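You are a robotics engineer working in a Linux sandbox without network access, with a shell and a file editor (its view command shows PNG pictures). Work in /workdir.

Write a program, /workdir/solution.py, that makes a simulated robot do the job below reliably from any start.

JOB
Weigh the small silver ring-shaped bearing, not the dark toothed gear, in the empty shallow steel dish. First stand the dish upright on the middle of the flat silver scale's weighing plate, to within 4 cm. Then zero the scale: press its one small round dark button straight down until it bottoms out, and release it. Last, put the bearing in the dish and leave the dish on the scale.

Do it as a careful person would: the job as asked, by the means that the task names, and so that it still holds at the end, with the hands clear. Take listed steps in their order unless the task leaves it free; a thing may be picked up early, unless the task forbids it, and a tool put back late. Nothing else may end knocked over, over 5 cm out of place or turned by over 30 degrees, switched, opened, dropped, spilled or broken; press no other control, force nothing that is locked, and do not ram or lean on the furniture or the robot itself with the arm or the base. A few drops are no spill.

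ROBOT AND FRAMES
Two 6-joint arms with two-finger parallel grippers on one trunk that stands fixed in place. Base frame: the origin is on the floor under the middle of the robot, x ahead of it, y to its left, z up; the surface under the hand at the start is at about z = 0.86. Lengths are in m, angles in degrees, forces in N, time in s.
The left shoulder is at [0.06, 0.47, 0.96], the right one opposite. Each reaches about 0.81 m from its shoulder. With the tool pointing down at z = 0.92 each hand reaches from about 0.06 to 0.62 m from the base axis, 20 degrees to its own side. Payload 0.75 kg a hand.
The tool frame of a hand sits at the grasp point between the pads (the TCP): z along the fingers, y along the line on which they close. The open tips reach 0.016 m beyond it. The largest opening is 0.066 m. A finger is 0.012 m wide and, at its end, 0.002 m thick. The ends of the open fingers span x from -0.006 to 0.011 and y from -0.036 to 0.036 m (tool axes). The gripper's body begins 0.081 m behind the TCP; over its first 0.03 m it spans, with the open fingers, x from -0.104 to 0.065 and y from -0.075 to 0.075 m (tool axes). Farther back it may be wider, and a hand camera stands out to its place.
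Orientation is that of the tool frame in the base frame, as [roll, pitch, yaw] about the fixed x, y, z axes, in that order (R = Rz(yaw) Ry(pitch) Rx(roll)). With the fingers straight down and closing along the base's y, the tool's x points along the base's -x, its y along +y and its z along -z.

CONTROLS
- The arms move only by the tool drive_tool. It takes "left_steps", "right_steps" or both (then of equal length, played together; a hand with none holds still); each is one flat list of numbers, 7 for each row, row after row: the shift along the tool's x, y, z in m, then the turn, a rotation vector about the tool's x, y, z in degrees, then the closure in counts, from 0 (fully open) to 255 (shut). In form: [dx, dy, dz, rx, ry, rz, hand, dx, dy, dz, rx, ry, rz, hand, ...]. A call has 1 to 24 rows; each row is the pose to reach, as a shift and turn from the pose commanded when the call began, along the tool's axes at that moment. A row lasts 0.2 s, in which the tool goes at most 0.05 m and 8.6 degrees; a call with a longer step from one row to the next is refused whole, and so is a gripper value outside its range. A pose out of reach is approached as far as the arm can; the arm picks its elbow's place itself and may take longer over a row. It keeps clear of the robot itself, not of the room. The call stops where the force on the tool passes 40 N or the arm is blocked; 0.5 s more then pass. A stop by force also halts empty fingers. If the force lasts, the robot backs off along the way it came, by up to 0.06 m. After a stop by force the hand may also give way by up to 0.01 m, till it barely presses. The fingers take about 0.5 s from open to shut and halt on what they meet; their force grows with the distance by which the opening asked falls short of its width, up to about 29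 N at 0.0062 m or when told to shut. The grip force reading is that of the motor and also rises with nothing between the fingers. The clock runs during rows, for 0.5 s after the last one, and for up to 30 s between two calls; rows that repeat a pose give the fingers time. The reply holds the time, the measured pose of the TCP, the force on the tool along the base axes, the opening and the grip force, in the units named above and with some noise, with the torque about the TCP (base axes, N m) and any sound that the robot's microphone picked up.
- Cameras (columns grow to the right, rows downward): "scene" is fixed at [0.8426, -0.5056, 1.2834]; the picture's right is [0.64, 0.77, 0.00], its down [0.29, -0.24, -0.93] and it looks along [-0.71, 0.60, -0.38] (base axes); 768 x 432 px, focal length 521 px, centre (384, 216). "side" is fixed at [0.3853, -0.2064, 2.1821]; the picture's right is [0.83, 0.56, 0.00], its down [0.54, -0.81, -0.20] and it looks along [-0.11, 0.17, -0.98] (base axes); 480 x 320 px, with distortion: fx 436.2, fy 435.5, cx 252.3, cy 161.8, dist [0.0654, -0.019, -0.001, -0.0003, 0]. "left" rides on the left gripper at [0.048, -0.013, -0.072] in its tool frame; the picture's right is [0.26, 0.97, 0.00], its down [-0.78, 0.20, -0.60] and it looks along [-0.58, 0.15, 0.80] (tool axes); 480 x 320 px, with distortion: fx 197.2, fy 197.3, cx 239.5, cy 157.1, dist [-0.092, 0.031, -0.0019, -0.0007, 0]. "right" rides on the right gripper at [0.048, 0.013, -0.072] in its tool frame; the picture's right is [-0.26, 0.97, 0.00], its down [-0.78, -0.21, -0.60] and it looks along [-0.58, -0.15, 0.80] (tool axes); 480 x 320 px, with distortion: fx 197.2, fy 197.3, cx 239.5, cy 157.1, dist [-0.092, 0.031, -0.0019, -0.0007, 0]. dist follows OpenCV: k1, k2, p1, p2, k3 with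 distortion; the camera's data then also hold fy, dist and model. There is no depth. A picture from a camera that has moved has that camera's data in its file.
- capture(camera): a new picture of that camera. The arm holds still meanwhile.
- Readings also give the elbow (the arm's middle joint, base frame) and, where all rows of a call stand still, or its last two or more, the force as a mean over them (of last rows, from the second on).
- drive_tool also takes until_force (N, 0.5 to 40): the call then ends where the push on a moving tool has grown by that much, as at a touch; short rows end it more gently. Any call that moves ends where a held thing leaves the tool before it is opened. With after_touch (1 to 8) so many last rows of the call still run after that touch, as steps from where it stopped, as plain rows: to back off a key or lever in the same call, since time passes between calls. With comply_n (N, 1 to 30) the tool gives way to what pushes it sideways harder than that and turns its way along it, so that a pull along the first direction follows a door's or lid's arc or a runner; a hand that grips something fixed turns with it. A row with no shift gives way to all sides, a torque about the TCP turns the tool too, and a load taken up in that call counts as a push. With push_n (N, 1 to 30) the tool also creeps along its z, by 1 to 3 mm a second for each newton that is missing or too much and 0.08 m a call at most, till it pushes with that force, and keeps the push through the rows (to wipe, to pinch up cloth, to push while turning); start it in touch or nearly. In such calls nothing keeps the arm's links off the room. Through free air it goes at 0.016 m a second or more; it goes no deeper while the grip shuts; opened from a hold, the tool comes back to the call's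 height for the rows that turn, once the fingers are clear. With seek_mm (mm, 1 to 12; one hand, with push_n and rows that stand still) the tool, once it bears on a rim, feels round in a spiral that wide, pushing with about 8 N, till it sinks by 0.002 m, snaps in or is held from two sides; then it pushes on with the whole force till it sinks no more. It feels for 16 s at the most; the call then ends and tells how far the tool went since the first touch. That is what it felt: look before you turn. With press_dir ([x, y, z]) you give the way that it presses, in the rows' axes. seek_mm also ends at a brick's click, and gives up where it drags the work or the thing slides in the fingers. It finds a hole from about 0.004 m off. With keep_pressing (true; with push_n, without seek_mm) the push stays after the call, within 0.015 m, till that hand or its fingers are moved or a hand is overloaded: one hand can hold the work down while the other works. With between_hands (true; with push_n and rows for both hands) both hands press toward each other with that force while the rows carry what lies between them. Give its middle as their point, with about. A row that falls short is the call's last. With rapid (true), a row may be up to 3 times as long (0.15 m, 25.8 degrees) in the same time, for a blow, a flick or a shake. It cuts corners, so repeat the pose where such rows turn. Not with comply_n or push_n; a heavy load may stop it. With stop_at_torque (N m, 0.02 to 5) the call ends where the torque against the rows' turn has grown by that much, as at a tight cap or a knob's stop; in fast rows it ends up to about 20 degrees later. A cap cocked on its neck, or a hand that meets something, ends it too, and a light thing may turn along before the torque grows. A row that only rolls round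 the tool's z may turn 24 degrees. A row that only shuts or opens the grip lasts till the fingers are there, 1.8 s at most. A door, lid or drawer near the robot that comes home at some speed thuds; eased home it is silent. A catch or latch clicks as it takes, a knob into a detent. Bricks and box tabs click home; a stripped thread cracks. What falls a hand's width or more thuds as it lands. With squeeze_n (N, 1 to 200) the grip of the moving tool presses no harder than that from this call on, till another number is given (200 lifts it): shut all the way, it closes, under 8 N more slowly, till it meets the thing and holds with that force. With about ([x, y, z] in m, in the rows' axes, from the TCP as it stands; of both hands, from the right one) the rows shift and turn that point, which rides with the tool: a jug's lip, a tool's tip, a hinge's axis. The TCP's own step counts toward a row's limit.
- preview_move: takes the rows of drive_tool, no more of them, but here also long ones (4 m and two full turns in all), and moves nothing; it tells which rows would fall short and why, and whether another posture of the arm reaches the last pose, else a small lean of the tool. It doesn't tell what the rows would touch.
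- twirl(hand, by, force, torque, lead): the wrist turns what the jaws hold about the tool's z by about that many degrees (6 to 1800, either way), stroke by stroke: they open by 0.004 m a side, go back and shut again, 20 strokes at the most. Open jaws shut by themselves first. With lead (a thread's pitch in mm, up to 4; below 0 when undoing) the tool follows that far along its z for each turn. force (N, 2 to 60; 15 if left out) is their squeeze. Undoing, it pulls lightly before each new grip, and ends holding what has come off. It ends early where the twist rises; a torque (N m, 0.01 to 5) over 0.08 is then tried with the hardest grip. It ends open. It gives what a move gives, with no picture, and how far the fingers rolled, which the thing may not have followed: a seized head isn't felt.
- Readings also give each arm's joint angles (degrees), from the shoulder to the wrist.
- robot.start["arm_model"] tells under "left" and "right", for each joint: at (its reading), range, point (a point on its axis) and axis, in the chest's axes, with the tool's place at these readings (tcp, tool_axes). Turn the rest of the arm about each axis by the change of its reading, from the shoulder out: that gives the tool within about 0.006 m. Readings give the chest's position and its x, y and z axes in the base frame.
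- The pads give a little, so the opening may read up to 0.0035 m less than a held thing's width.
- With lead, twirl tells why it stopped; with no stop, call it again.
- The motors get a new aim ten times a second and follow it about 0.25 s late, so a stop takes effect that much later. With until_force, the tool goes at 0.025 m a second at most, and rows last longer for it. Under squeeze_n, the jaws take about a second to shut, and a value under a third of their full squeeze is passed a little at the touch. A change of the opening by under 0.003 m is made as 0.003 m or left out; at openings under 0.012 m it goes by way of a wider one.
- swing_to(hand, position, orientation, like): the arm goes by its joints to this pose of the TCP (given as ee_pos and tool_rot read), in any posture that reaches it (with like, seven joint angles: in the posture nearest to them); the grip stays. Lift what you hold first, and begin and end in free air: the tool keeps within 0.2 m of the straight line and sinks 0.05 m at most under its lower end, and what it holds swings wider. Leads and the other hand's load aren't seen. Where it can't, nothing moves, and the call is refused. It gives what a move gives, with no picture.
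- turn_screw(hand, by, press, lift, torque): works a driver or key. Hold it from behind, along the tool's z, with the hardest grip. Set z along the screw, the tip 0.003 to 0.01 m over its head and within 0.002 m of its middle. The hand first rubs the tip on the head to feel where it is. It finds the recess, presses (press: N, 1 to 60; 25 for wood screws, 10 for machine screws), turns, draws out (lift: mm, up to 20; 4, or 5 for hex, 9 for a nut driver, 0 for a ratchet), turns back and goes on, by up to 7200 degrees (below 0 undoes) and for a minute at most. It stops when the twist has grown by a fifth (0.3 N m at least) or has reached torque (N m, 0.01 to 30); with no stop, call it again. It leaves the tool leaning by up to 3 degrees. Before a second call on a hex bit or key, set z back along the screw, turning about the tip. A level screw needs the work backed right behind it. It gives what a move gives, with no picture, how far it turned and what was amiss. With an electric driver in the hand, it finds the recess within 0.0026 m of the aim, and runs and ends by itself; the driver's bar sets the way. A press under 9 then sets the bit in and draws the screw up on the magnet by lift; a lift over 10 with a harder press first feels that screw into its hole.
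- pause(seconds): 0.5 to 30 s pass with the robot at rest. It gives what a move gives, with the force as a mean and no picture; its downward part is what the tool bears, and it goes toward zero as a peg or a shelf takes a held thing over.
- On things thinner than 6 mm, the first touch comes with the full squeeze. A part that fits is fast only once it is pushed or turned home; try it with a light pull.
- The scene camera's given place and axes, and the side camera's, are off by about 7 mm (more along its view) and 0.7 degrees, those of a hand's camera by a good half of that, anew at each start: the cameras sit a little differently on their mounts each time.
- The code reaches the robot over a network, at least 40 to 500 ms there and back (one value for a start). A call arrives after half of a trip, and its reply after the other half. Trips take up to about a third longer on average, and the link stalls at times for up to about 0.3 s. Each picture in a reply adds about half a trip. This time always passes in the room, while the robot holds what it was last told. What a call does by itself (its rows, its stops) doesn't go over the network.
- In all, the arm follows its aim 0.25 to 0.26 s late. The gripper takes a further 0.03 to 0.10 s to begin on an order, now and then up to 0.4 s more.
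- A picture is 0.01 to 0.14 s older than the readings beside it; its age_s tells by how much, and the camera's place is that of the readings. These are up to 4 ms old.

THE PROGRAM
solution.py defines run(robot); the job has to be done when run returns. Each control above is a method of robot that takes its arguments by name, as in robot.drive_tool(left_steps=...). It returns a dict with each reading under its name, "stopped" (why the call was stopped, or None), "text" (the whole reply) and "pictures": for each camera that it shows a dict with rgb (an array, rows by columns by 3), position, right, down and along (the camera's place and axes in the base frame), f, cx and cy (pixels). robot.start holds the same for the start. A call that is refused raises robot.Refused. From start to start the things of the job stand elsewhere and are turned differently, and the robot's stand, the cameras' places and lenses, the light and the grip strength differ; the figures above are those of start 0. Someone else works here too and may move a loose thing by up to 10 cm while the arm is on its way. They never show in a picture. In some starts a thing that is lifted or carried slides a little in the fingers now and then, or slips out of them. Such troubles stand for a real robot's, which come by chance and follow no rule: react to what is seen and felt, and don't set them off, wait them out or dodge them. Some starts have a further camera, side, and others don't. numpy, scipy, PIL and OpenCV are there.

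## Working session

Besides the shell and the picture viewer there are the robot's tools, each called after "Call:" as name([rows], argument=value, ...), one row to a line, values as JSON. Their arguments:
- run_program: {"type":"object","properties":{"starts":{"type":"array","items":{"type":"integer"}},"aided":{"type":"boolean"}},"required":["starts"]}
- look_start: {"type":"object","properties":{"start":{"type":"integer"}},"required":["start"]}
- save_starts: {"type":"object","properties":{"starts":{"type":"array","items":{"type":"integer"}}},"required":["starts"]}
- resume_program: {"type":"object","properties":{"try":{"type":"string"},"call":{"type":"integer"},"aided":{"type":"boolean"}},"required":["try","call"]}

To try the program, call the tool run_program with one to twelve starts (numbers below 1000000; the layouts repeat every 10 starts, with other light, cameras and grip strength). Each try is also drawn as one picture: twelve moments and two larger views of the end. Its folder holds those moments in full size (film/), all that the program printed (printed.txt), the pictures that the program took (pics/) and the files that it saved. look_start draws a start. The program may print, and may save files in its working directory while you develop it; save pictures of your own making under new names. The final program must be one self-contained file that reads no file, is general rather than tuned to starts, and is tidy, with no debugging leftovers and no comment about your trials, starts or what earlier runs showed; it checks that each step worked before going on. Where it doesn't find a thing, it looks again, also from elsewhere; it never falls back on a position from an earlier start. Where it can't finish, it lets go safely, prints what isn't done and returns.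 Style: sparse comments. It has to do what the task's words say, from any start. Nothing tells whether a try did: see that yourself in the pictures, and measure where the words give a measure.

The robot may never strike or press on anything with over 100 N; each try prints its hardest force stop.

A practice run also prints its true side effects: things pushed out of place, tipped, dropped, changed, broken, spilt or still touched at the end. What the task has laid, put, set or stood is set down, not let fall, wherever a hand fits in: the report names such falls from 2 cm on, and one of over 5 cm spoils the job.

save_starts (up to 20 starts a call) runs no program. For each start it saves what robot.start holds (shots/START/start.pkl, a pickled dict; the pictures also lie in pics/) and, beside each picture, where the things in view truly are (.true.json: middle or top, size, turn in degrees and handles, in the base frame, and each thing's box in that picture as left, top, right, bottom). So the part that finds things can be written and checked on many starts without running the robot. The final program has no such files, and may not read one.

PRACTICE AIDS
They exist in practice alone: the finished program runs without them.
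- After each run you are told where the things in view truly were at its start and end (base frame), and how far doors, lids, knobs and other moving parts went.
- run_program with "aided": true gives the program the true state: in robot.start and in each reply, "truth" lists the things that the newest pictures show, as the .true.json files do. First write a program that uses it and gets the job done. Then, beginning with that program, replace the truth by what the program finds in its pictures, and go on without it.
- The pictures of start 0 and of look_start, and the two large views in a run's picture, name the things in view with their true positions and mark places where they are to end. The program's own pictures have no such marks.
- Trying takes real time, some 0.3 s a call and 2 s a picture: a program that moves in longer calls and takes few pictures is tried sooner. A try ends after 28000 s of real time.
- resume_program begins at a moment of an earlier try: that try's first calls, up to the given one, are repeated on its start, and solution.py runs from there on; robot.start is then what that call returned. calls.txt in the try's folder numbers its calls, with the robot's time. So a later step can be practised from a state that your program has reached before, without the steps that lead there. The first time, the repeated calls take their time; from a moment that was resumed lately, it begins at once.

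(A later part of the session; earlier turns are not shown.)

View /workdir/dev/v.png

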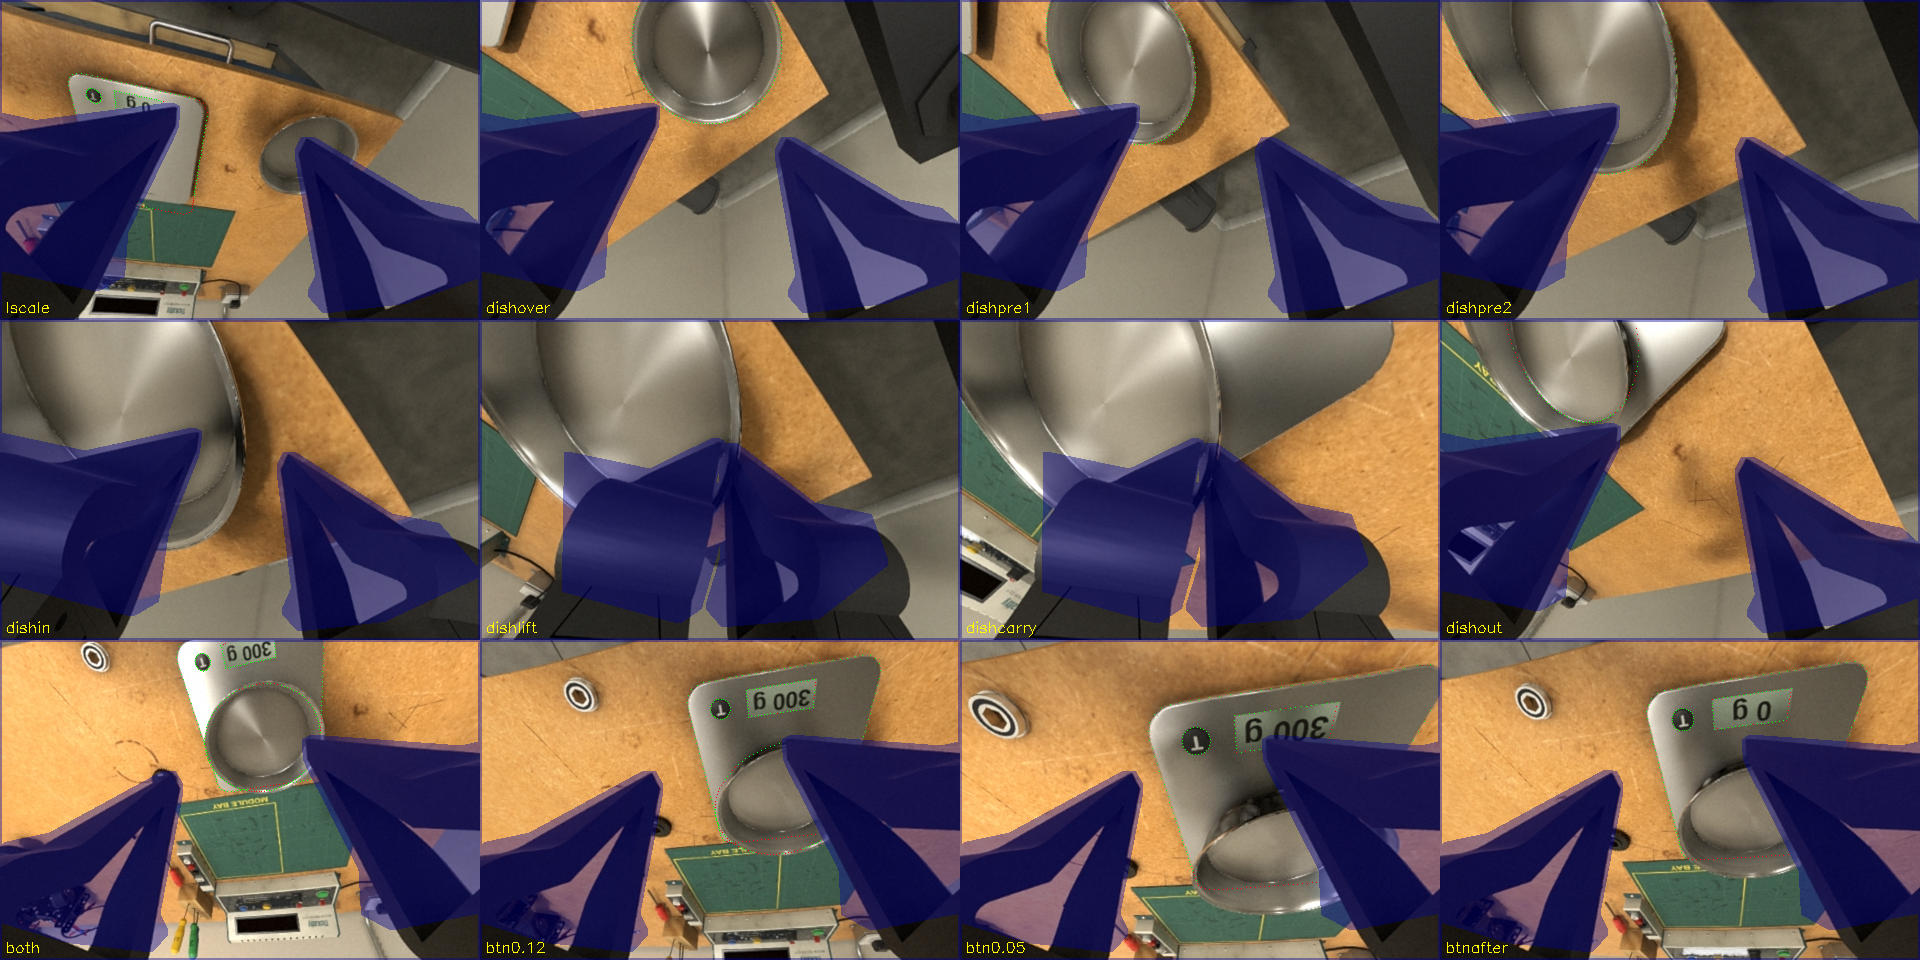

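```bash
cd /workdir; ls . dev runs; cat dev/vision.py
```

```text
.:
dev
pics
runs
shots
solution.py
start0

dev:
cams.py
core.py
ev.py
ev2.py
fing.py
fric.py
geo.py
m_left.png
m_right.png
m_scene.png
m_side.png
mont.py
prof.py
showlog.py
v.png
vision.py

runs:
002_start0
003_start0
004_start1
004_start2
004_start3
004_start4
004_start5
004_start9
import itertools
from dataclasses import dataclass

import cv2
import numpy as np
from scipy.spatial.transform import Rotation

BENCH_Z = 0.86
BENCH_MIDDLE, BENCH_HALF = np.array([0.42, 0.0]), np.array([0.26, 0.56])

# The scale's frame: origin on its top face under the button, x toward the plate, y toward the display.
SCALE_HEIGHT = 0.018
SCALE_BOX = np.array([[-0.024, -0.030], [0.196, 0.140]])
SCALE_CORNER = 0.019
PLATE = np.array([0.104, 0.055, 0.0])
DISPLAY, DISPLAY_HALF = np.array([0.0, 0.055, 0.0]), np.array([0.012, 0.030, 0.0])
BUTTON_RADIUS, BUTTON_HEIGHT = 0.009, 0.003

DISH_RADIUS, DISH_HEIGHT, DISH_FLOOR = 0.074, 0.042, 0.013
BEARING_HEIGHT, BEARING_WIDTH, SEAL = 0.009, 0.028, (0.0090, 0.0118)

OPEN = 0.066
TIP = np.array([0.0033, 0.0, 0.016])
UP = np.array([0.0, 0.0, 1.0])
LIGHT, WARM, GREEN = np.eye(3)


def turn(vector):
    return Rotation.from_rotvec(vector).as_matrix()


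def unit(vector):
    return vector / (np.linalg.norm(vector, axis=-1, keepdims=True) + 1e-12)


def flat(vector):
    return vector * [1, 1, 0]


def apart(a, b):
    return np.linalg.norm((a - b)[..., :2], axis=-1)


def sample(image, uv):
    places = np.asarray(uv, np.float32).reshape(-1, 2)
    count = len(places)
    places = np.vstack([places, np.zeros((-count % 1000, 2), np.float32)]).reshape(-1, 1000, 2)
    values = cv2.remap(image, places, None, cv2.INTER_LINEAR)
    return values.reshape((-1,) + image.shape[2:])[:count].reshape(np.shape(uv)[:-1] + image.shape[2:])


def grid(centre, half, step):
    x, y = (np.arange(-int(h / step), int(h / step) + 1) * step for h in np.broadcast_to(half, 2))
    return np.stack(np.meshgrid(x, y, [0.0], indexing="ij"), -1)[:, :, 0] + centre


def arc(centre, radius, count, start=0, end=360):
    angles = np.radians(np.linspace(start, end, count + 1))
    return np.array(centre) + radius * np.c_[np.cos(angles), np.sin(angles), 0 * angles]


def path(corners, step):
    legs = [np.linspace(a, b, int(np.linalg.norm(b - a) / step) + 2)[:-1] for a, b in zip(corners, corners[1:])]
    return np.vstack(legs + [corners[-1:]])


class View:
    """A picture, its camera, and the pixels that the fingers leave free."""

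    def __init__(self, picture):
        self.pos = np.array(picture["position"], float)
        self.rot = Rotation.from_matrix(np.array([picture[k] for k in ("right", "down", "along")]).T).as_matrix()
        self.focal = np.array([picture["f"], picture.get("fy", picture["f"])])
        self.centre = np.array([picture["cx"], picture["cy"]])
        self.dist = np.array(picture.get("dist", np.zeros(5)), float)
        r, g, b = cv2.split(np.asarray(picture["rgb"], np.float32))
        self.tones = cv2.GaussianBlur(cv2.merge([(r + g + b) / 3, r - b, g - (r + b) / 2]), (0, 0), 0.6)
        self.free = np.zeros(r.shape, np.float32)
        self.free[2:-2, 2:-2] = 1

    def project(self, points):
        q = (points - self.pos) @ self.rot
        x, y = np.moveaxis(np.clip(q[..., :2] / np.maximum(q[..., 2:], 1e-6), -4, 4), -1, 0)
        k1, k2, p1, p2, k3 = self.dist
        s = np.minimum(x * x + y * y, 3.0)
        gain = 1 + s * (k1 + s * (k2 + s * k3))
        u = x * gain + 2 * p1 * x * y + p2 * (s + 2 * x * x)
        v = y * gain + 2 * p2 * x * y + p1 * (s + 2 * y * y)
        return np.stack([u, v], -1) * self.focal + self.centre

    def at(self, points):
        uv = self.project(points)
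        return sample(self.tones, uv), sample(self.free, uv) > 0.99

    def edges(self, uv, normal, weights, either, reach):
        """The strongest step of the expected kind along each normal: its offset, its strength, and if it is in view."""
        offsets = np.arange(-reach - 1.5, reach + 1.6, 0.5)
        line = uv[:, None] + normal[:, None] * offsets[:, None]
        side = normal[:, None, ::-1] * [1, -1]
        tones = sum(sample(self.tones, line + k * side) for k in (-1, 0, 1)) / 3
        slope = tones[:, 4:] - tones[:, :-4]
        response = np.einsum("nkc,nc->nk", slope, weights) + either[:, None] * np.abs(slope[..., 0])
        seen = sample(self.free, line) > 0.99
        seen = seen[:, 4:] & seen[:, :-4]
        response[~seen] = np.inf
        peaks = (response[:, 1:-1] > response[:, :-2]) & (response[:, 1:-1] >= response[:, 2:]) & seen[:, 1:-1]
        response[~seen] = 0
        strengths, offsets = peaks * response[:, 1:-1], offsets[3:-3]
        best = np.argmax(strengths * np.exp(-0.5 * (offsets / reach) ** 2), 1)
        rows = np.arange(len(uv))
        a, b, c = (response[rows, best + k] for k in range(3))
        shift = offsets[best] + 0.25 * np.clip((a - c) / np.minimum(a - 2 * b + c, -1e-6), -1, 1)
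        return shift, strengths[rows, best], seen[:, seen.shape[1] // 2]


class Shape:
    """Curves of a thing, each as (points, the change of tones across it, weight of a light step of either sign)."""

    def __init__(self, *curves):
        parts = []
        for index, (points, weights, either) in enumerate(curves):
            n = len(points) - 1
            parts.append((points[:-1], unit(np.gradient(points, axis=0))[:-1], np.tile(weights, (n, 1)),
                          np.full(n, float(either)), np.full(n, index)))
        self.points, self.tangents, self.weights, self.either, self.curve = map(np.concatenate, zip(*parts))


@dataclass
class Found:
    pos: np.ndarray
    rot: np.ndarray
    seen: np.ndarray
    matched: np.ndarray
    score: float = 0.0

    def place(self, local):
        return self.pos + local @ self.rot.T


def fit(view, shape, pos, rot, spread, reaches, faint=5.0):
    """The pose near (pos, rot) that lays the shape on the picture's edges; spread is its uncertainty in m and rad."""
    spread = np.array(spread, float)
    x = np.zeros(6)

    def pose(x):
        return pos + x[:3] * spread[:3], turn(x[3:] * spread[3:]) @ rot

    def pixels(x, points=shape.points):
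        p, r = pose(x)
        return view.project(p + points @ r.T)

    for reach in reaches:
        uv = pixels(x)
        normal = unit(pixels(x, shape.points + 1e-4 * shape.tangents) - uv)[:, ::-1] * [-1, 1]
        shift, strength, seen = view.edges(uv, normal, shape.weights, shape.either, reach)
        found = seen & (strength > faint)
        target = uv + normal * shift[:, None]
        weight = found * np.minimum(1, strength / (3 * faint)) / (0.6 * reach) ** 2
        for stage in (0.8, 0.5, 0.35, 0.35):
            uv = pixels(x)
            miss = np.sum((target - uv) * normal, 1)
            jac = np.stack([np.sum((pixels(x + 1e-3 * e) - uv) * normal, 1) * 1e3 for e in np.eye(6)], 1)
            w = weight / (1 + (miss / (stage * reach)) ** 2) ** 2
            x = x + np.linalg.solve(jac.T @ (jac * w[:, None]) + np.eye(6), jac.T @ (w * miss) - x)
    good = found & (np.abs(miss) < 0.6 * reach)
    count = np.bincount(shape.curve, seen)
    matched = np.bincount(shape.curve, good) / np.maximum(count, 1)
    result = Found(*pose(x), count / np.bincount(shape.curve), matched)
    result.dbg = dict(uv=uv, good=good, seen=seen, target=target, normal=normal, miss=miss, x=x, strength=strength)  #DEV
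    return result


def finger_edges(width, side, length):
    outer = np.array([0.0081, side * (width / 2 + 0.0026), TIP[2]])
    inner = np.array([-0.0013, side * (width / 2 - 0.0003), TIP[2]])
    front, back = np.array([0.21, side * 0.41, -1]), np.array([-0.356, side * 0.097, -1])
    return [np.linspace(outer + length * front, outer + 0.002 * front, 15),
            np.linspace([outer[0] - 0.001, *inner[1:]], inner + [0.001, 0, 0], 9),
            np.linspace(inner + 0.002 * back, inner + length * back, 15)]


def scale_shape():
    (x0, y0), (x1, y1) = SCALE_BOX + [[SCALE_CORNER], [-SCALE_CORNER]]
    corners = [arc([x, y, 0], SCALE_CORNER, 5, 90 * k, 90 * k + 90)
               for k, (x, y) in enumerate([(x1, y1), (x0, y1), (x0, y0), (x1, y0)])]
    outline = path(np.vstack(corners + [corners[0][:1]]), 0.006)
    display = DISPLAY + DISPLAY_HALF * np.array([[1, 1, 0], [-1, 1, 0], [-1, -1, 0], [1, -1, 0], [1, 1, 0]])
    return Shape((arc([0, 0, 0.002], BUTTON_RADIUS, 28), LIGHT, 0), (path(display, 0.003), -2.5 * GREEN, 0),
                 (outline, 0.6 * WARM, 0))


FINGERS = Shape(*[(edge[::side], LIGHT, 0) for side in (-1, 1) for edge in finger_edges(OPEN, side, 0.03)])
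SCALE = scale_shape()
DISH = Shape((arc([0, 0, 0], DISH_RADIUS, 120), 0.7 * WARM, 0.5))
BEARING = Shape((arc([0, 0, 0], SEAL[0], 30), -LIGHT, 0), (arc([0, 0, 0], SEAL[1], 40), LIGHT, 0))


def correlate(image, kernel):
    return cv2.filter2D(image.astype(np.float32), -1, kernel.astype(np.float32), borderType=cv2.BORDER_CONSTANT)


def ring_match(light, seen, step, radii, levels):
    """Normalised correlation of a top view with a round pattern that is given by its radial profile."""
    r = np.linalg.norm(grid(0, radii[-1], step), axis=-1)
    weight = ((r >= radii[0]) & (r <= radii[-1])).astype(float)
    weight /= weight.sum()
    pattern = np.interp(r, radii, levels)
    pattern -= np.sum(weight * pattern)
    variance = np.maximum(correlate(light * light, weight) - correlate(light, weight) ** 2, 0) + 25
    match = correlate(light, weight * pattern) / np.sqrt(variance * np.sum(weight * pattern ** 2))
    return match * (correlate(seen, weight) > 0.85)


def peaks(score, gap, least, count):
    tops = np.argwhere((score == cv2.dilate(score, np.ones((2 * gap + 1,) * 2, np.uint8))) & (score > least))
    return sorted(map(tuple, tops), key=lambda index: -score[index])[:count]


def best_of(candidates):
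    return max(candidates, key=lambda found: found.score, default=None)


def find_scale(view, near, half):
    step = 0.00125
    points = grid([near[0], near[1], BENCH_Z + SCALE_HEIGHT], half, step)
    tones, seen = view.at(points)
    match = ring_match(tones[..., 0], seen, step, [0.004, 0.008, 0.010, 0.0145], [0, 0, 1, 1])
    turns = turn(np.radians(np.arange(0, 360, 4))[:, None] * UP)
    window = grid(DISPLAY, [0.009, 0.024], 0.003).reshape(-1, 3)
    frame = np.vstack([np.linspace([x, 0.02, 0], [x, 0.09, 0], 15) for x in (-0.018, 0.019)]
                      + [np.linspace([-0.012, y, 0], [0.012, y, 0], 6) for y in (0.017, 0.098)])
    guesses = []
    for index in peaks(match, 6, 0.4, 25):
        (inside, visible), (around, _) = (view.at(points[index] + local @ turns.transpose(0, 2, 1))
                                          for local in (window, frame))
        green = inside[..., 2].mean(1) - np.percentile(around[..., 2], 70, axis=1)
        score = (green - 0.2 * np.abs(inside[..., 1].mean(1) - 15)) * visible.mean(1)
        guesses.append((score.max() * match[index], points[index], turns[score.argmax()]))
    candidates = []
    for _, pos, rot in sorted(guesses, key=lambda guess: -guess[0])[:3]:
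        found = fit(view, SCALE, pos, rot, [0.01, 0.01, 0.015, 0.07, 0.07, 0.1], [9, 7, 5, 3, 2, 2])
        found.score = float(np.min(found.matched * np.minimum(1, found.seen / [0.7, 0.6, 0.2])))
        candidates.append(found)
    return best_of(found for found in candidates if found.score > 0.5)


def find_dish(view, near, half, foot):
    step = 0.002
    points = grid([near[0], near[1], foot + DISH_HEIGHT], np.add(half, DISH_RADIUS), step)
    tones, seen = view.at(points)
    tones = cv2.GaussianBlur(tones, (0, 0), 1.0)
    seen = cv2.erode(seen.astype(np.uint8), np.ones((3, 3), np.uint8))
    slope = np.gradient(tones, axis=0) + 1j * np.gradient(tones, axis=1)
    warm = seen * slope[..., 1] / (np.abs(slope[..., 1]) + 5)
    light = seen * slope[..., 0] ** 2 / (np.abs(slope[..., 0]) ** 2 + 8)
    steel = seen * (tones[..., 1] < 0.3 * tones[..., 0] + 8) * (tones[..., 2] < 12) * (tones[..., 0] > 45)
    spokes = grid(0, 0.09, step) @ [1, 1j, 0]
    r, outward = np.abs(spokes), np.exp(1j * np.angle(spokes))
    disc = (r < 0.06) / np.sum(r < 0.06)
    inside = correlate(steel, disc) / np.maximum(correlate(seen, disc), 0.3)
    radii, scores = np.array([0.91, 0.955, 1, 1.045, 1.09]) * DISH_RADIUS, []
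    for radius in radii:
        ring = np.exp(-0.5 * ((r - radius) / 0.0025) ** 2)
        ring /= ring.sum()
        edge = sum(correlate(field.real, ring * way.real) + correlate(field.imag, ring * way.imag)
                   for field, way in ((warm, outward), (light, outward ** 2)))
        scores.append(edge / np.maximum(correlate(seen, ring), 0.6) * inside ** 2)
    score, size = np.max(scores, 0), np.argmax(scores, 0)
    candidates = []
    for index in peaks(score, 3, 0.15, 4):
        if np.all(np.abs(points[index][:2] - near[:2]) <= half):
            pos = view.pos + (points[index] - view.pos) * DISH_RADIUS / radii[size[index]]
            found = fit(view, DISH, pos, np.eye(3), [0.01, 0.01, 0.008, 0.06, 0.06, 1e-6], [7, 5, 3, 2.5])
            found.score = float(score[index] * found.matched[0] * min(1, found.seen[0] / 0.4))
            candidates.append(found)
    return best_of(found for found in candidates if found.score > 0.15)


def find_bearing(view, near, half, foot):
    step = 0.0008
    points = grid([near[0], near[1], foot + BEARING_HEIGHT], half, step)
    tones, seen = view.at(points)
    sizes, profile = (0.88, 1.0, 1.13), np.array([0.0068, 0.0082, 0.0104, 0.0126, 0.0140])
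    matches = [ring_match(tones[..., 0], seen, step, profile * size, [1, 1, 0, 1, 1]) for size in sizes]
    match, size = np.max(matches, 0), np.argmax(matches, 0)
    candidates = []
    for index in peaks(match, 8, 0.25, 6):
        pos = view.pos + (points[index] - view.pos) / sizes[size[index]]
        found = fit(view, BEARING, pos, np.eye(3), [0.01, 0.01, 0.02, 0.05, 0.05, 1e-6], [3, 2, 2], faint=2.0)
        inner, seal, outer = (view.at(found.place(arc([0, 0, 0], r, 36)))[0] for r in (0.0078, 0.0104, 0.0130))
        ringed = np.mean(np.minimum(inner[:, 0], outer[:, 0]) > 1.06 * seal[:, 0] + 1)
        grey = np.median(seal[:, 1]) < 0.5 * np.median(outer[:, 0]) and np.median(outer[:, 0]) > 60
        found.score = float(match[index] * ringed * found.matched.min() * grey)
        candidates.append(found)
    return best_of(found for found in candidates if found.score > 0.15)


def fit_fingers(view, pos, rot):
    """How far the camera truly sits from its given place on the hand, from the open fingertips' outline."""
    candidates = []
    for shift in itertools.product((-0.004, 0.0, 0.004), repeat=3):
        found = fit(view, FINGERS, pos + rot @ shift, rot, [0.004] * 3 + [1e-6] * 3, [6, 3, 2], faint=10.0)
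        darkest = view.at(found.place(FINGERS.points * [0.7, 1.03, 1] + [0.001, 0, -0.002]))[0][:, 0]
        found.score = found.matched.mean() * np.mean(darkest < 75)
        candidates.append(found)
    best = best_of(candidates)
    return rot.T @ (pos - best.pos), best.score


def hide_fingers(view, pos, rot, width):
    mask = np.zeros(view.free.shape, np.uint8)
    for side in (-1, 1):
        front, tip, back = finger_edges(width, side, 0.065)
        ends = np.vstack([front[-1] + 0.002 * unit(front[-1] - front[0]), tip[[0, -1]]])
        root = [[x, side * (width / 2 + y), z] for x, z in ((0.018, -0.03), (-0.022, -0.045)) for y in (0, 0.042)]
        for part in (np.vstack([front, ends, back]), np.vstack([root, front[0], back[-1]])):
            cv2.fillConvexPoly(mask, cv2.convexHull(view.project(pos + part @ rot.T).astype(np.int32)), 1)
    view.free[cv2.dilate(mask, np.ones((7, 7), np.uint8)) > 0] = 0
```

```bash
cd /workdir; cat solution.py; cat dev/geo.py dev/ev.py dev/ev2.py dev/showlog.py dev/mont.py
```

```text
import numpy as np, pickle, time
from scipy.spatial.transform import Rotation as Ro
np.set_printoptions(precision=4,suppress=True,linewidth=200)
LOG=[]
OUT=open('out.txt','w')
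def down(yaw=0,pitch=0,roll=0):
    return Ro.from_euler('xyz',[roll,pitch,yaw],degrees=True).as_matrix()@np.diag([-1.,1,-1])
def counts(w): return float(np.clip(255*(1-w/0.066),0,255))
class Arm:
    def __init__(s,robot,h):
        s.r=robot; s.h=h; s.grip=0; s.take(robot.start)
    def take(s,o):
        s.o=o; s.p=np.array(o[s.h+'_ee_pos']); s.R=Ro.from_euler('xyz',o[s.h+'_tool_rot'],degrees=True).as_matrix()
        s.f=np.array(o[s.h+'_wrist_force']); s.w=o[s.h+'_grip_width']
    def move(s,p,R=None,v=0.03,hold=0,tag='',**kw):
        R=s.R if R is None else R
        d=s.R.T@(np.array(p)-s.p); w=Ro.from_matrix(s.R.T@R).as_rotvec(degrees=True)
        n=int(min(24-hold,max(1,np.ceil(np.linalg.norm(d)/v),np.ceil(np.linalg.norm(w)/7))))
        rows=[]
        for k in list(range(1,n+1))+[n]*hold:
            rows+=list(d*k/n)+list(w*k/n)+[s.grip]
        o=s.r.drive_tool(**{s.h+'_steps':[float(x) for x in rows]},**kw)
        s.take(o); LOG.append((tag,s.h,o))
        extra=[l for l in o['text'].split('\n') if not l.startswith(('left','right','chest','time'))]
        print(file=OUT,flush=True,*(tag,s.h[0],'t',o['time'],'p',s.p,'err',((s.p-p)*1000).round(1),Ro.from_matrix(s.R@R.T).as_rotvec(degrees=True).round(1),'f',s.f,'w',s.w,o[s.h+'_grasp_force'],o['stopped'],extra))
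        return o
    def go(s,p,R=None,n=2,**kw):
        R=s.R if R is None else R
        for k in range(n): s.move(p,R,hold=2,**kw)
    def cap(s,tag,cam=None):
        o=s.r.capture(camera=cam or s.h); o=dict(o); o['arm']=s.o; LOG.append(('cap:'+tag,cam or s.h,o)); return o
def run(robot):
    try: job(robot)
    finally: pickle.dump(LOG,open('log.pkl','wb'))
def job(robot):
    T={t['name']:t for t in robot.start['truth']}
    def upd(o): T.update({t['name']:t for t in o['truth']})
    L=Arm(robot,'left'); R=Arm(robot,'right')
    b=np.array(T['parts scale tare button']['centre']); pan=np.array(T['parts scale pan']['top'])
    R.go([0.25,-0.3,1.12],down(),n=1,tag='park'); R.cap('survey')
    L.go([0.25,-0.0,1.05],down(),n=1,tag='survey'); o=L.cap('lscale')
    L.go([0.29,0.18,1.12],down(),n=1,tag='survey'); o=L.cap('survey')
    upd(o)
    d=np.array(T['steel parts dish']['centre'])
    az=np.arctan2(0.47-pan[1],0.06-pan[0]); u=np.array([np.cos(az),np.sin(az),0]); yaw=np.degrees(az)-90
    Rg=down(yaw,0,-17)
    L.go([d[0],d[1],1.04],down(yaw),n=1,tag='over'); o=L.cap('dishover')
    upd(o); d=np.array(T['steel parts dish']['centre'])
    g=d+0.068*u; g[2]=0.893
    L.go(g-0.11*Rg[:,2]+0.02*Rg[:,0],Rg,tag='pre'); upd(L.cap('dishpre1'))
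    d=np.array(T['steel parts dish']['centre']); g=d+0.068*u; g[2]=0.893
    L.go(g-0.05*Rg[:,2],Rg,tag='pre'); upd(L.cap('dishpre2'))
    d=np.array(T['steel parts dish']['centre']); g=d+0.068*u; g[2]=0.893
    L.grip=counts(0.045)
    L.go(g,Rg,v=0.015,tag='in'); L.cap('dishin')
    L.grip=255; L.move(L.p,hold=4,tag='shut')
    p0=L.p.copy()
    L.go(p0+[0,0,0.04],Rg,v=0.01,tag='lift'); L.cap('dishlift'); L.cap('dishlift','scene')
    tgt=pan+0.068*u; tgt[2]=p0[2]+0.04
    o=robot.preview_move(left_steps=[float(x) for x in list(L.R.T@(tgt-L.p))+[0,0,0,255]]); print(o,file=OUT)
    L.go(tgt,Rg,v=0.02,tag='carry'); L.cap('dishcarry')
    L.move(L.p,hold=12,push_n=3,press_dir=[float(x) for x in L.R.T@[0,0,-1]],tag='set')
    L.cap('dishset','scene')
    L.grip=counts(0.04); L.move(L.p,hold=4,tag='open')
    L.go(L.p-0.05*Rg[:,2]+0.01*u,Rg,v=0.015,n=2,tag='out')
    L.grip=0
    L.go(L.p+[0,0,0.04]+0.05*u,Rg,n=1,tag='out'); L.cap('dishout')
    L.go([0.27,0.25,1.08],down(),n=1,tag='park'); L.cap('placed','scene')
    R.go(b+[0.04,0.04,0.2],down(),n=1,tag='both'); R.cap('both')
    for dz in [0.12,0.05]:
        R.go(b+[0,0,dz],down(),tag='btn%g'%dz); R.cap('btn%g'%dz)
    R.grip=255; R.move(R.p,hold=3,tag='shut'); R.cap('btnshut')
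    R.move(R.p,hold=20,push_n=8,tag='push'); R.cap('btnpush')
    R.move(R.p+[0,0,0.1],down(),tag='up'); R.grip=0; R.move(R.p,hold=3,tag='open'); upd(R.cap('btnafter'))
    be=np.array(T['flanged bearing']['centre'])
    for dz in [0.14,0.08,0.04]:
        R.go(be+[0,0,dz],down(),tag='brg%g'%dz); o=R.cap('brg%g'%dz)
        upd(o); be=np.array(T['flanged bearing']['centre'])
    R.grip=counts(0.052)
    R.move(R.p,hold=16,push_n=2,tag='touch'); R.cap('brgtouch')
    R.grip=255; R.move(R.p,hold=4,tag='shut')
    p0=R.p.copy()
    R.go(p0+[0,0,0.075],down(),n=2,tag='lift'); R.cap('brglift')
    R.go([pan[0],pan[1],p0[2]+0.075],down(),tag='carry'); R.cap('brgcarry')
    R.move(R.p,hold=23,push_n=2,tag='touch')
    R.grip=counts(0.045); R.move(R.p,hold=4,tag='open')
    R.go(R.p+[0,0,0.08],down(),n=1,tag='out'); R.grip=0; R.move(R.p,hold=3,tag='open'); R.cap('brgout')
    R.go(b+[0.04,0.04,0.2],down(),n=1,tag='final'); R.cap('final')
import numpy as np, cv2, json, pickle, glob
from scipy.spatial.transform import Rotation as Ro
np.set_printoptions(precision=4,suppress=True,linewidth=200)
class Cam:
    def __init__(s,p):
        s.rgb=p.get('rgb'); s.t=np.array(p['position'],float)
        M=np.array([p['right'],p['down'],p['along']],float).T
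        u,_,vt=np.linalg.svd(M); s.R=u@vt
        s.K=np.array([[p['f'],0,p['cx']],[0,p.get('fy',p['f']),p['cy']],[0,0,1.]])
        s.D=np.array(p.get('dist',np.zeros(5)),float)
    def proj(s,P):
        P=np.asarray(P,float); q=(P.reshape(-1,3)-s.t)@s.R
        x=q[:,0]/q[:,2]; y=q[:,1]/q[:,2]; r=x*x+y*y; k1,k2,p1,p2,k3=s.D
        g=1+k1*r+k2*r*r+k3*r**3
        u=x*g+2*p1*x*y+p2*(r+2*x*x); v=y*g+p1*(r+2*y*y)+2*p2*x*y
        return np.stack([u*s.K[0,0]+s.K[0,2],v*s.K[1,1]+s.K[1,2]],-1).reshape(P.shape[:-1]+(2,))
    def ray(s,uv):
        uv=np.asarray(uv,float)
        n=cv2.undistortPointsIter(uv.reshape(-1,1,2),s.K,s.D,None,None,(3,30,1e-9)).reshape(-1,2)
        return (np.c_[n,np.ones(len(n))]@s.R.T).reshape(uv.shape[:-1]+(3,))
    def onz(s,uv,z):
        r=s.ray(uv); return s.t+r*((z-s.t[2])/r[...,2])[...,None]
def truth(i,cam):
    return {t['name']:t for t in json.load(open(f'shots/{i}/pics/000_{cam}.true.json'))['things']}
def start(i): return pickle.load(open(f'shots/{i}/start.pkl','rb'))
def caps(run):
    L=pickle.load(open(run+'/log.pkl','rb'))
    return [(t[4:],c,o) for t,c,o in L if t.startswith('cap:')]
def top(C,z,x0,x1,y0,y1,res):
    xs=np.arange(x1,x0,-res); ys=np.arange(y1,y0,-res)
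    P=np.stack(list(np.meshgrid(xs,ys,indexing='ij'))+[np.full((len(xs),len(ys)),z)],-1)
    uv=C.proj(P).astype(np.float32)
    return cv2.remap(C.rgb,uv[...,0],uv[...,1],cv2.INTER_CUBIC)
import sys,time; sys.path.insert(0,'dev')
from geo import start,Ro,np,cv2,caps,truth,pickle; from vision import *; from mont import mont
import functools
def tool(o,h): return np.array(o[h+'_ee_pos']),Ro.from_euler('xyz',o[h+'_tool_rot'],degrees=True).as_matrix()
@functools.cache
def mount(i,h):
    s=start(i); p,R=tool(s,h); v=View(s['pictures'][h]); d,sc=fit_fingers(v,p,R)
    return d,R.T@(v.pos-p),R.T@v.rot,sc
def handview(i,h,pic,w):
    d,mp,mr,sc=mount(i,h); v=View(pic); v.rgb=pic['rgb']; R=v.rot@mr.T; p=v.pos-R@mp; v.pos=v.pos+R@d; hide_fingers(v,p,R,w); v.tcp=p; v.tool=R
    return v
def draw(v,fs,txt=''):
    im=v.rgb[:,:,::-1].copy(); im[v.free==0]=im[v.free==0]*0.6+[60,0,0]
    for f in fs:
        if f is None: continue
        for uv,g,s in zip(f.dbg['uv'],f.dbg['good'],f.dbg['seen']):
            if s: cv2.circle(im,tuple(int(round(x)) for x in uv),0,(0,255,0) if g else (0,0,255),-1)
    cv2.putText(im,txt,(5,im.shape[0]-8),0,0.5,(0,255,255),1); return im
if __name__=='__main__':
    for i in range(20):
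        s=start(i); T={}
        for c in s['pictures']: T.update(truth(i,c))
        line='%2d m%.2f %.2f'%(i,mount(i,'right')[3],mount(i,'left')[3])
        for c in ['scene','side','right','left']:
            if c in('left','right'): v=handview(i,c,s['pictures'][c],0.066)
            else: v=View(s['pictures'][c])
            line+=' |'+c[:2]
            for fn,n,a in [(find_scale,'parts scale tare button',()),(find_dish,'steel parts dish',(BENCH_Z,)),(find_bearing,'flanged bearing',(BENCH_Z,))]:
                f=fn(v,BENCH_MIDDLE,BENCH_HALF,*a)
                line+='     --  ' if f is None else ' %.2f/%3.0f'%(f.score,1000*apart(f.pos,np.array(T[n]['centre'])))
        print(line)
import sys; sys.path.insert(0,'dev')
from ev import *
def fmt(f,true,v,rot0=np.eye(3),yaw=True):
    if f is None: return ' '*20+'--'+' '*19
    e=Ro.from_matrix(f.rot@rot0.T).as_rotvec(degrees=True); d=(f.pos-true)*1000
    return ' %.2f d(%4.0f%4.0f%4.0f) r(%5.1f%5.1f%5.1f)'%(f.score,*d,*e)
ims=[]
for run,i in [('004',1),('004',4),('004',5)]:
    print('== start',i)
    for t,h,o in caps(f'runs/{run}_start{i}'):
        if h=='scene' or t in('btnshut','btnpush','brglift','brgout','survey'): continue
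        T={x['name']:x for x in o['truth']}; v=handview(i,h,o['pictures'][h],o['arm'][h+'_grip_width'])
        line='%-9s'%t; fs=[]
        if t in('lscale','both','final') or t.startswith('btn'):
            b=np.array(T['parts scale tare button']['centre'])-[0,0,0.001]; f=find_scale(v,b,0.1); fs.append(f); line+=' S'+fmt(f,b,v)
        if t.startswith('dish') or t in('both','final','btn0.12','brgcarry'):
            b=np.array(T['steel parts dish']['centre'])+[0,0,0.021]; f=find_dish(v,b,0.1,b[2]-0.042); fs.append(f); line+=' D'+fmt(f,b,v)
        if t.startswith('brg0') or t=='brgtouch':
            b=np.array(T['flanged bearing']['centre'])+[0,0,0.005]; f=find_bearing(v,b,0.1,0.86); fs.append(f); line+=' B'+fmt(f,b,v)
        print(line)
        if i==4: ims.append(draw(v,fs,t))
cv2.imwrite('dev/v.png',mont(ims[:12],4))
import sys; sys.path.insert(0,'dev')
from geo import *; from mont import mont
L=pickle.load(open(sys.argv[1]+'/log.pkl','rb'))
pat=sys.argv[2].split(',')
ims=[]
for tag,c,o in L:
    if tag.startswith('cap:') and any(p in tag for p in pat):
        im=o['pictures'][c]['rgb'][:,:,::-1].copy()
        if c=='scene': im=im[112:432,200:680].copy()
        cv2.putText(im,tag[4:],(5,310),0,0.6,(0,255,255),1); ims.append(im)
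cv2.imwrite('dev/v.png',mont(ims,4,float(sys.argv[3]) if len(sys.argv)>3 else 1))
import cv2, numpy as np, pickle, sys
def mont(ims, cols, scale=1.0):
    h=max(i.shape[0] for i in ims); w=max(i.shape[1] for i in ims)
    rows=(len(ims)+cols-1)//cols
    M=np.zeros((rows*h,cols*w,3),np.uint8)
    for k,i in enumerate(ims):
        M[k//cols*h:k//cols*h+i.shape[0],k%cols*w:k%cols*w+i.shape[1]]=i
    return cv2.resize(M,None,fx=scale,fy=scale,interpolation=cv2.INTER_AREA) if scale!=1 else M
if __name__=='__main__':
    for cam in ['scene','right','left','side']:
        ims=[]
        for i in range(20):
            s=pickle.load(open(f'shots/{i}/start.pkl','rb'))
            if cam in s['pictures']:
                im=s['pictures'][cam]['rgb'][:,:,::-1].copy()
                cv2.putText(im,str(i),(5,25),0,0.9,(0,255,255),2)
                ims.append(im)
        print(cam,len(ims),set(i.shape for i in ims))
        cv2.imwrite(f'dev/m_{cam}.png',mont(ims,4,0.6 if cam=='scene' else 0.9))
```

```bash
cd /workdir; cat runs/004_start5/out.txt | cut -c1-230; ls runs/004_start5; python dev/showlog.py runs/004_start5 dish,both,btn,brg,final 0.8
```

```text
park r t 1.8 p [ 0.2531 -0.2987  1.1192] err [ 3.1  1.3 -0.8] [ 0.1 -0.1  0. ] f [9.8 8.7 7.6] w 0.066 0.1 None []
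survey l t 3.7 p [0.2506 0.0021 1.0528] err [0.6 2.1 2.8] [-0.2 -0.2  0.2] f [ -8.3  23.6 -11.8] w 0.066 0.0 None []
survey l t 6.3 p [0.2918 0.1746 1.1117] err [ 1.8 -5.4 -8.3] [ 0.6  0.5 -0. ] f [  9.9 -15.2   6.5] w 0.066 0.2 None []
over l t 8.4 p [0.3413 0.1623 1.0532] err [-3.7  2.3 13.2] [-1.1 -0.5 -0.6] f [ 0.4 -2.1  6.3] w 0.066 0.1 None []
pre l t 10.4 p [0.2805 0.2358 0.9877] err [  2.8  -1.  -10.5] [1.2 0.9 0.6] f [  8.2 -10.8   3.4] w 0.066 0.0 None []
pre l t 11.6 p [0.2789 0.2365 0.9993] err [ 1.2 -0.3  1.1] [-0.4 -0.3 -0. ] f [ 7.6 -9.3  0. ] w 0.066 0.1 None []
pre l t 13.3 p [0.3035 0.2318 0.9497] err [-0.3  0.2  8.9] [-0.8 -0.9 -0.2] f [-0.1 -1.2  7.4] w 0.066 0.0 None []
pre l t 14.5 p [0.3032 0.2321 0.9402] err [-0.6  0.5 -0.6] [-0.1  0.2  0.1] f [-1.8  1.8  2.5] w 0.066 0.2 None []
in l t 16.5 p [0.3119 0.2195 0.8944] err [0.8 0.6 1.4] [0.1 0.3 0.4] f [ 2.1 -0.2  6.8] w 0.045 0.0 None []
in l t 17.8 p [0.3108 0.2186 0.8927] err [-0.3 -0.3 -0.3] [ 0.   0.  -0.2] f [1.5 1.2 6.4] w 0.045 0.0 None []
shut l t 19.7 p [0.3104 0.2187 0.8913] err [-0.4  0.1 -1.4] [-0.1 -0.2 -0. ] f [ 4.2 -1.   6.2] w 0.0024 33.4 None []
lift l t 21.7 p [0.3058 0.2222 0.9151] err [ -4.6   3.5 -16.2] [ 1.9  1.8 -0.2] f [  1.6  -2.  -12.5] w 0.0024 33.3 None []
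lift l t 23.1 p [0.3088 0.2189 0.9311] err [-1.6  0.2 -0.2] [ 0.2  0.1 -0.1] f [  0.7  -2.2 -13.6] w 0.0024 32.5 None []
{'stopped': None, 'text': 'every row is in reach', 'every row is in reach': '', 'truth': [{'name': 'steel parts dish', 'centre': [0.341, 0.155, 0.921], 'size': [0.15, 0.146, 0.042], 'yaw': -46.0, 'tilt': 0, 'foot_top_z': [0.9, 0.9
carry l t 27.3 p [ 0.3588 -0.041   0.9481] err [ 4.7  0.1 16.8] [-0.7 -1.2  0.4] f [-2.8  6.  -0.4] w 0.0024 33.0 None []
carry l t 28.5 p [ 0.3568 -0.0423  0.9349] err [ 2.7 -1.2  3.6] [-0.3 -0.4  0.2] f [-2.4  5.1  0.7] w 0.0024 32.9 None []
set l t 31.8 p [ 0.3566 -0.0431  0.9117] err [ -0.2  -0.8 -23.2] [-0.   0.  -0.1] f [ 1.9 -2.5  3.5] w 0.0024 32.5 None []
open l t 33.8 p [ 0.3558 -0.0439  0.9112] err [-0.8 -0.8 -0.5] [-0.  -0.  -0.1] f [0.5 1.3 2.6] w 0.0404 0.0 None []
out l t 35.6 p [ 0.3442 -0.0245  0.9419] err [  0.7  -1.9 -17.1] [ 1.   0.6 -0.1] f [ 11.5 -20.6  -0.6] w 0.0404 0.1 None []
out l t 37.0 p [ 0.342  -0.0212  0.9579] err [-1.5  1.4 -1.1] [ 0.3  0.2 -0. ] f [-0.7 -2.  -6.1] w 0.0404 0.1 None []
out l t 38.6 p [0.3186 0.0209 0.9984] err [ 1.5 -1.2  0.5] [-0.4 -0.1 -0. ] f [  8.5 -15.3   0.4] w 0.066 0.1 None []
park l t 41.5 p [0.2678 0.2536 1.0867] err [-2.2  3.6  6.7] [-1.3 -0.4  0.1] f [ 6.7 -8.9  4.8] w 0.066 0.1 None []
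both r t 44.1 p [ 0.322  -0.1179  1.081 ] err [-2.  -2.9  2. ] [ 0.2 -0.1  0.1] f [-12.8 -17.5 -12.4] w 0.066 0.0 None []
btn0.12 r t 46.0 p [ 0.2858 -0.1531  0.9924] err [ 1.8  1.9 -6.6] [-1.3  0.8  0. ] f [11.7 15.2  4.9] w 0.066 0.1 None []
btn0.12 r t 47.2 p [ 0.2835 -0.1542  0.9992] err [-0.5  0.8  0.2] [ 0.1 -0.2  0. ] f [11.1 14.7  4. ] w 0.066 0.0 None []
btn0.05 r t 49.0 p [ 0.2838 -0.1539  0.941 ] err [-0.2  1.1 12. ] [ 1.3 -1.  -0.1] f [1.5 2.6 7.8] w 0.066 0.0 None []
btn0.05 r t 50.2 p [ 0.2841 -0.1557  0.9294] err [ 0.1 -0.7  0.4] [ 0.2 -0.2 -0.1] f [1.1 4.4 7.3] w 0.066 0.0 None []
shut r t 52.1 p [ 0.2839 -0.1561  0.9275] err [-0.2 -0.4 -1.9] [-0.2  0.1 -0. ] f [-3.9 -3.8  1.9] w 0.0 22.4 None []
push r t 57.2 p [ 0.2848 -0.1556  0.8911] err [  0.9   0.5 -36.4] [ 0.1 -0.   0. ] f [ 1.4  2.5 16.4] w 0.0 22.7 None ['heard: click']
up r t 58.7 p [ 0.282  -0.1577  0.9692] err [ -2.8  -2.1 -21.9] [-2.   1.4 -0.1] f [-0.6 -1.2 -9.4] w 0.0 22.1 None []
open r t 60.5 p [ 0.2823 -0.1571  0.9708] err [0.3 0.6 1.6] [ 0.1 -0.  -0. ] f [ -0.8  -0.1 -10.2] w 0.066 0.1 None []
brg0.14 r t 62.7 p [ 0.3167 -0.292   1.0095] err [4.7 2.  5.5] [ 1.5 -0.6  0.1] f [11.4  8.6  2.2] w 0.066 0.1 None []
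brg0.14 r t 63.9 p [ 0.3115 -0.2946  1.0046] err [-0.5 -0.6  0.6] [0.1 0.  0.1] f [12.   6.2  2.5] w 0.066 0.1 None []
brg0.08 r t 65.6 p [ 0.3096 -0.2948  0.9513] err [-2.4 -0.8  7.3] [ 0.7 -0.9  0.1] f [2.  1.2 7.7] w 0.066 0.0 None []
brg0.08 r t 66.8 p [ 0.3101 -0.2952  0.9421] err [-1.9 -1.2 -1.9] [-0.4  0.3  0.1] f [-3.4 -3.8  3.3] w 0.066 0.2 None []
brg0.04 r t 68.4 p [ 0.3138 -0.2926  0.9074] err [1.8 1.4 3.4] [ 0.2 -0.1 -0.2] f [2.1 2.5 8.1] w 0.066 0.1 None []
brg0.04 r t 69.6 p [ 0.313  -0.2932  0.9037] err [ 1.   0.8 -0.3] [ 0.1 -0.  -0.2] f [2.2 2.  7. ] w 0.066 0.0 None []
touch r t 73.7 p [ 0.3129 -0.2935  0.8938] err [-0.1 -0.3 -9.9] [-0.1  0.1  0. ] f [2.3 2.1 7.6] w 0.052 0.1 None []
shut r t 75.6 p [ 0.3124 -0.2937  0.8929] err [-0.5 -0.2 -0.9] [-0.2  0.  -0.1] f [-1.8 -0.5  4.5] w 0.0 25.7 None []
lift r t 77.2 p [ 0.3094 -0.2958  0.9543] err [ -3.   -2.1 -13.6] [-1.   1.4  0.1] f [ -0.6  -0.1 -10.2] w 0.0 25.3 None []
lift r t 78.4 p [ 0.3127 -0.2934  0.9682] err [0.3 0.3 0.3] [-0.2  0.3  0.2] f [-0.7 -1.1 -9.6] w 0.0 24.9 None []
carry r t 81.0 p [ 0.3898 -0.1006  0.9819] err [ 1.8 -0.6 14. ] [ 0.6 -1.2  0.1] f [-15.  -17.6  -7.8] w 0.0 25.3 None []
carry r t 82.2 p [ 0.3891 -0.0986  0.9717] err [1.1 1.4 3.8] [ 0.6 -0.5 -0.1] f [-2.1 -2.8  2.5] w 0.0 25.2 None []
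touch r t 87.7 p [ 0.3895 -0.098   0.9342] err [  0.4   0.6 -37.5] [-0.2  0.1 -0. ] f [4.2 5.2 6.4] w 0.0 25.4 None []
open r t 89.7 p [ 0.3893 -0.098   0.9332] err [-0.2  0.  -1. ] [ 0.1 -0.   0. ] f [-2.3 -1.5  3.7] w 0.045 0.1 None []
out r t 91.3 p [ 0.3877 -0.0993  0.9927] err [ -1.6  -1.3 -20.5] [-1.5  1.3 -0.1] f [-4.8 -6.5 -9.6] w 0.045 0.1 None []
open r t 92.9 p [ 0.3878 -0.099   0.9953] err [0.1 0.3 2.6] [-0.  -0.2  0.1] f [-2.4 -3.5 -6.6] w 0.066 0.1 None []
final r t 94.9 p [ 0.3271 -0.1126  1.0801] err [3.1 2.4 1.1] [-0.1  0.  -0.2] f [ 9.7 11.5  2.4] w 0.066 0.0 None []
calls.txt
film
film.png
log.pkl
out.txt
pics
printed.txt
solution.py
```

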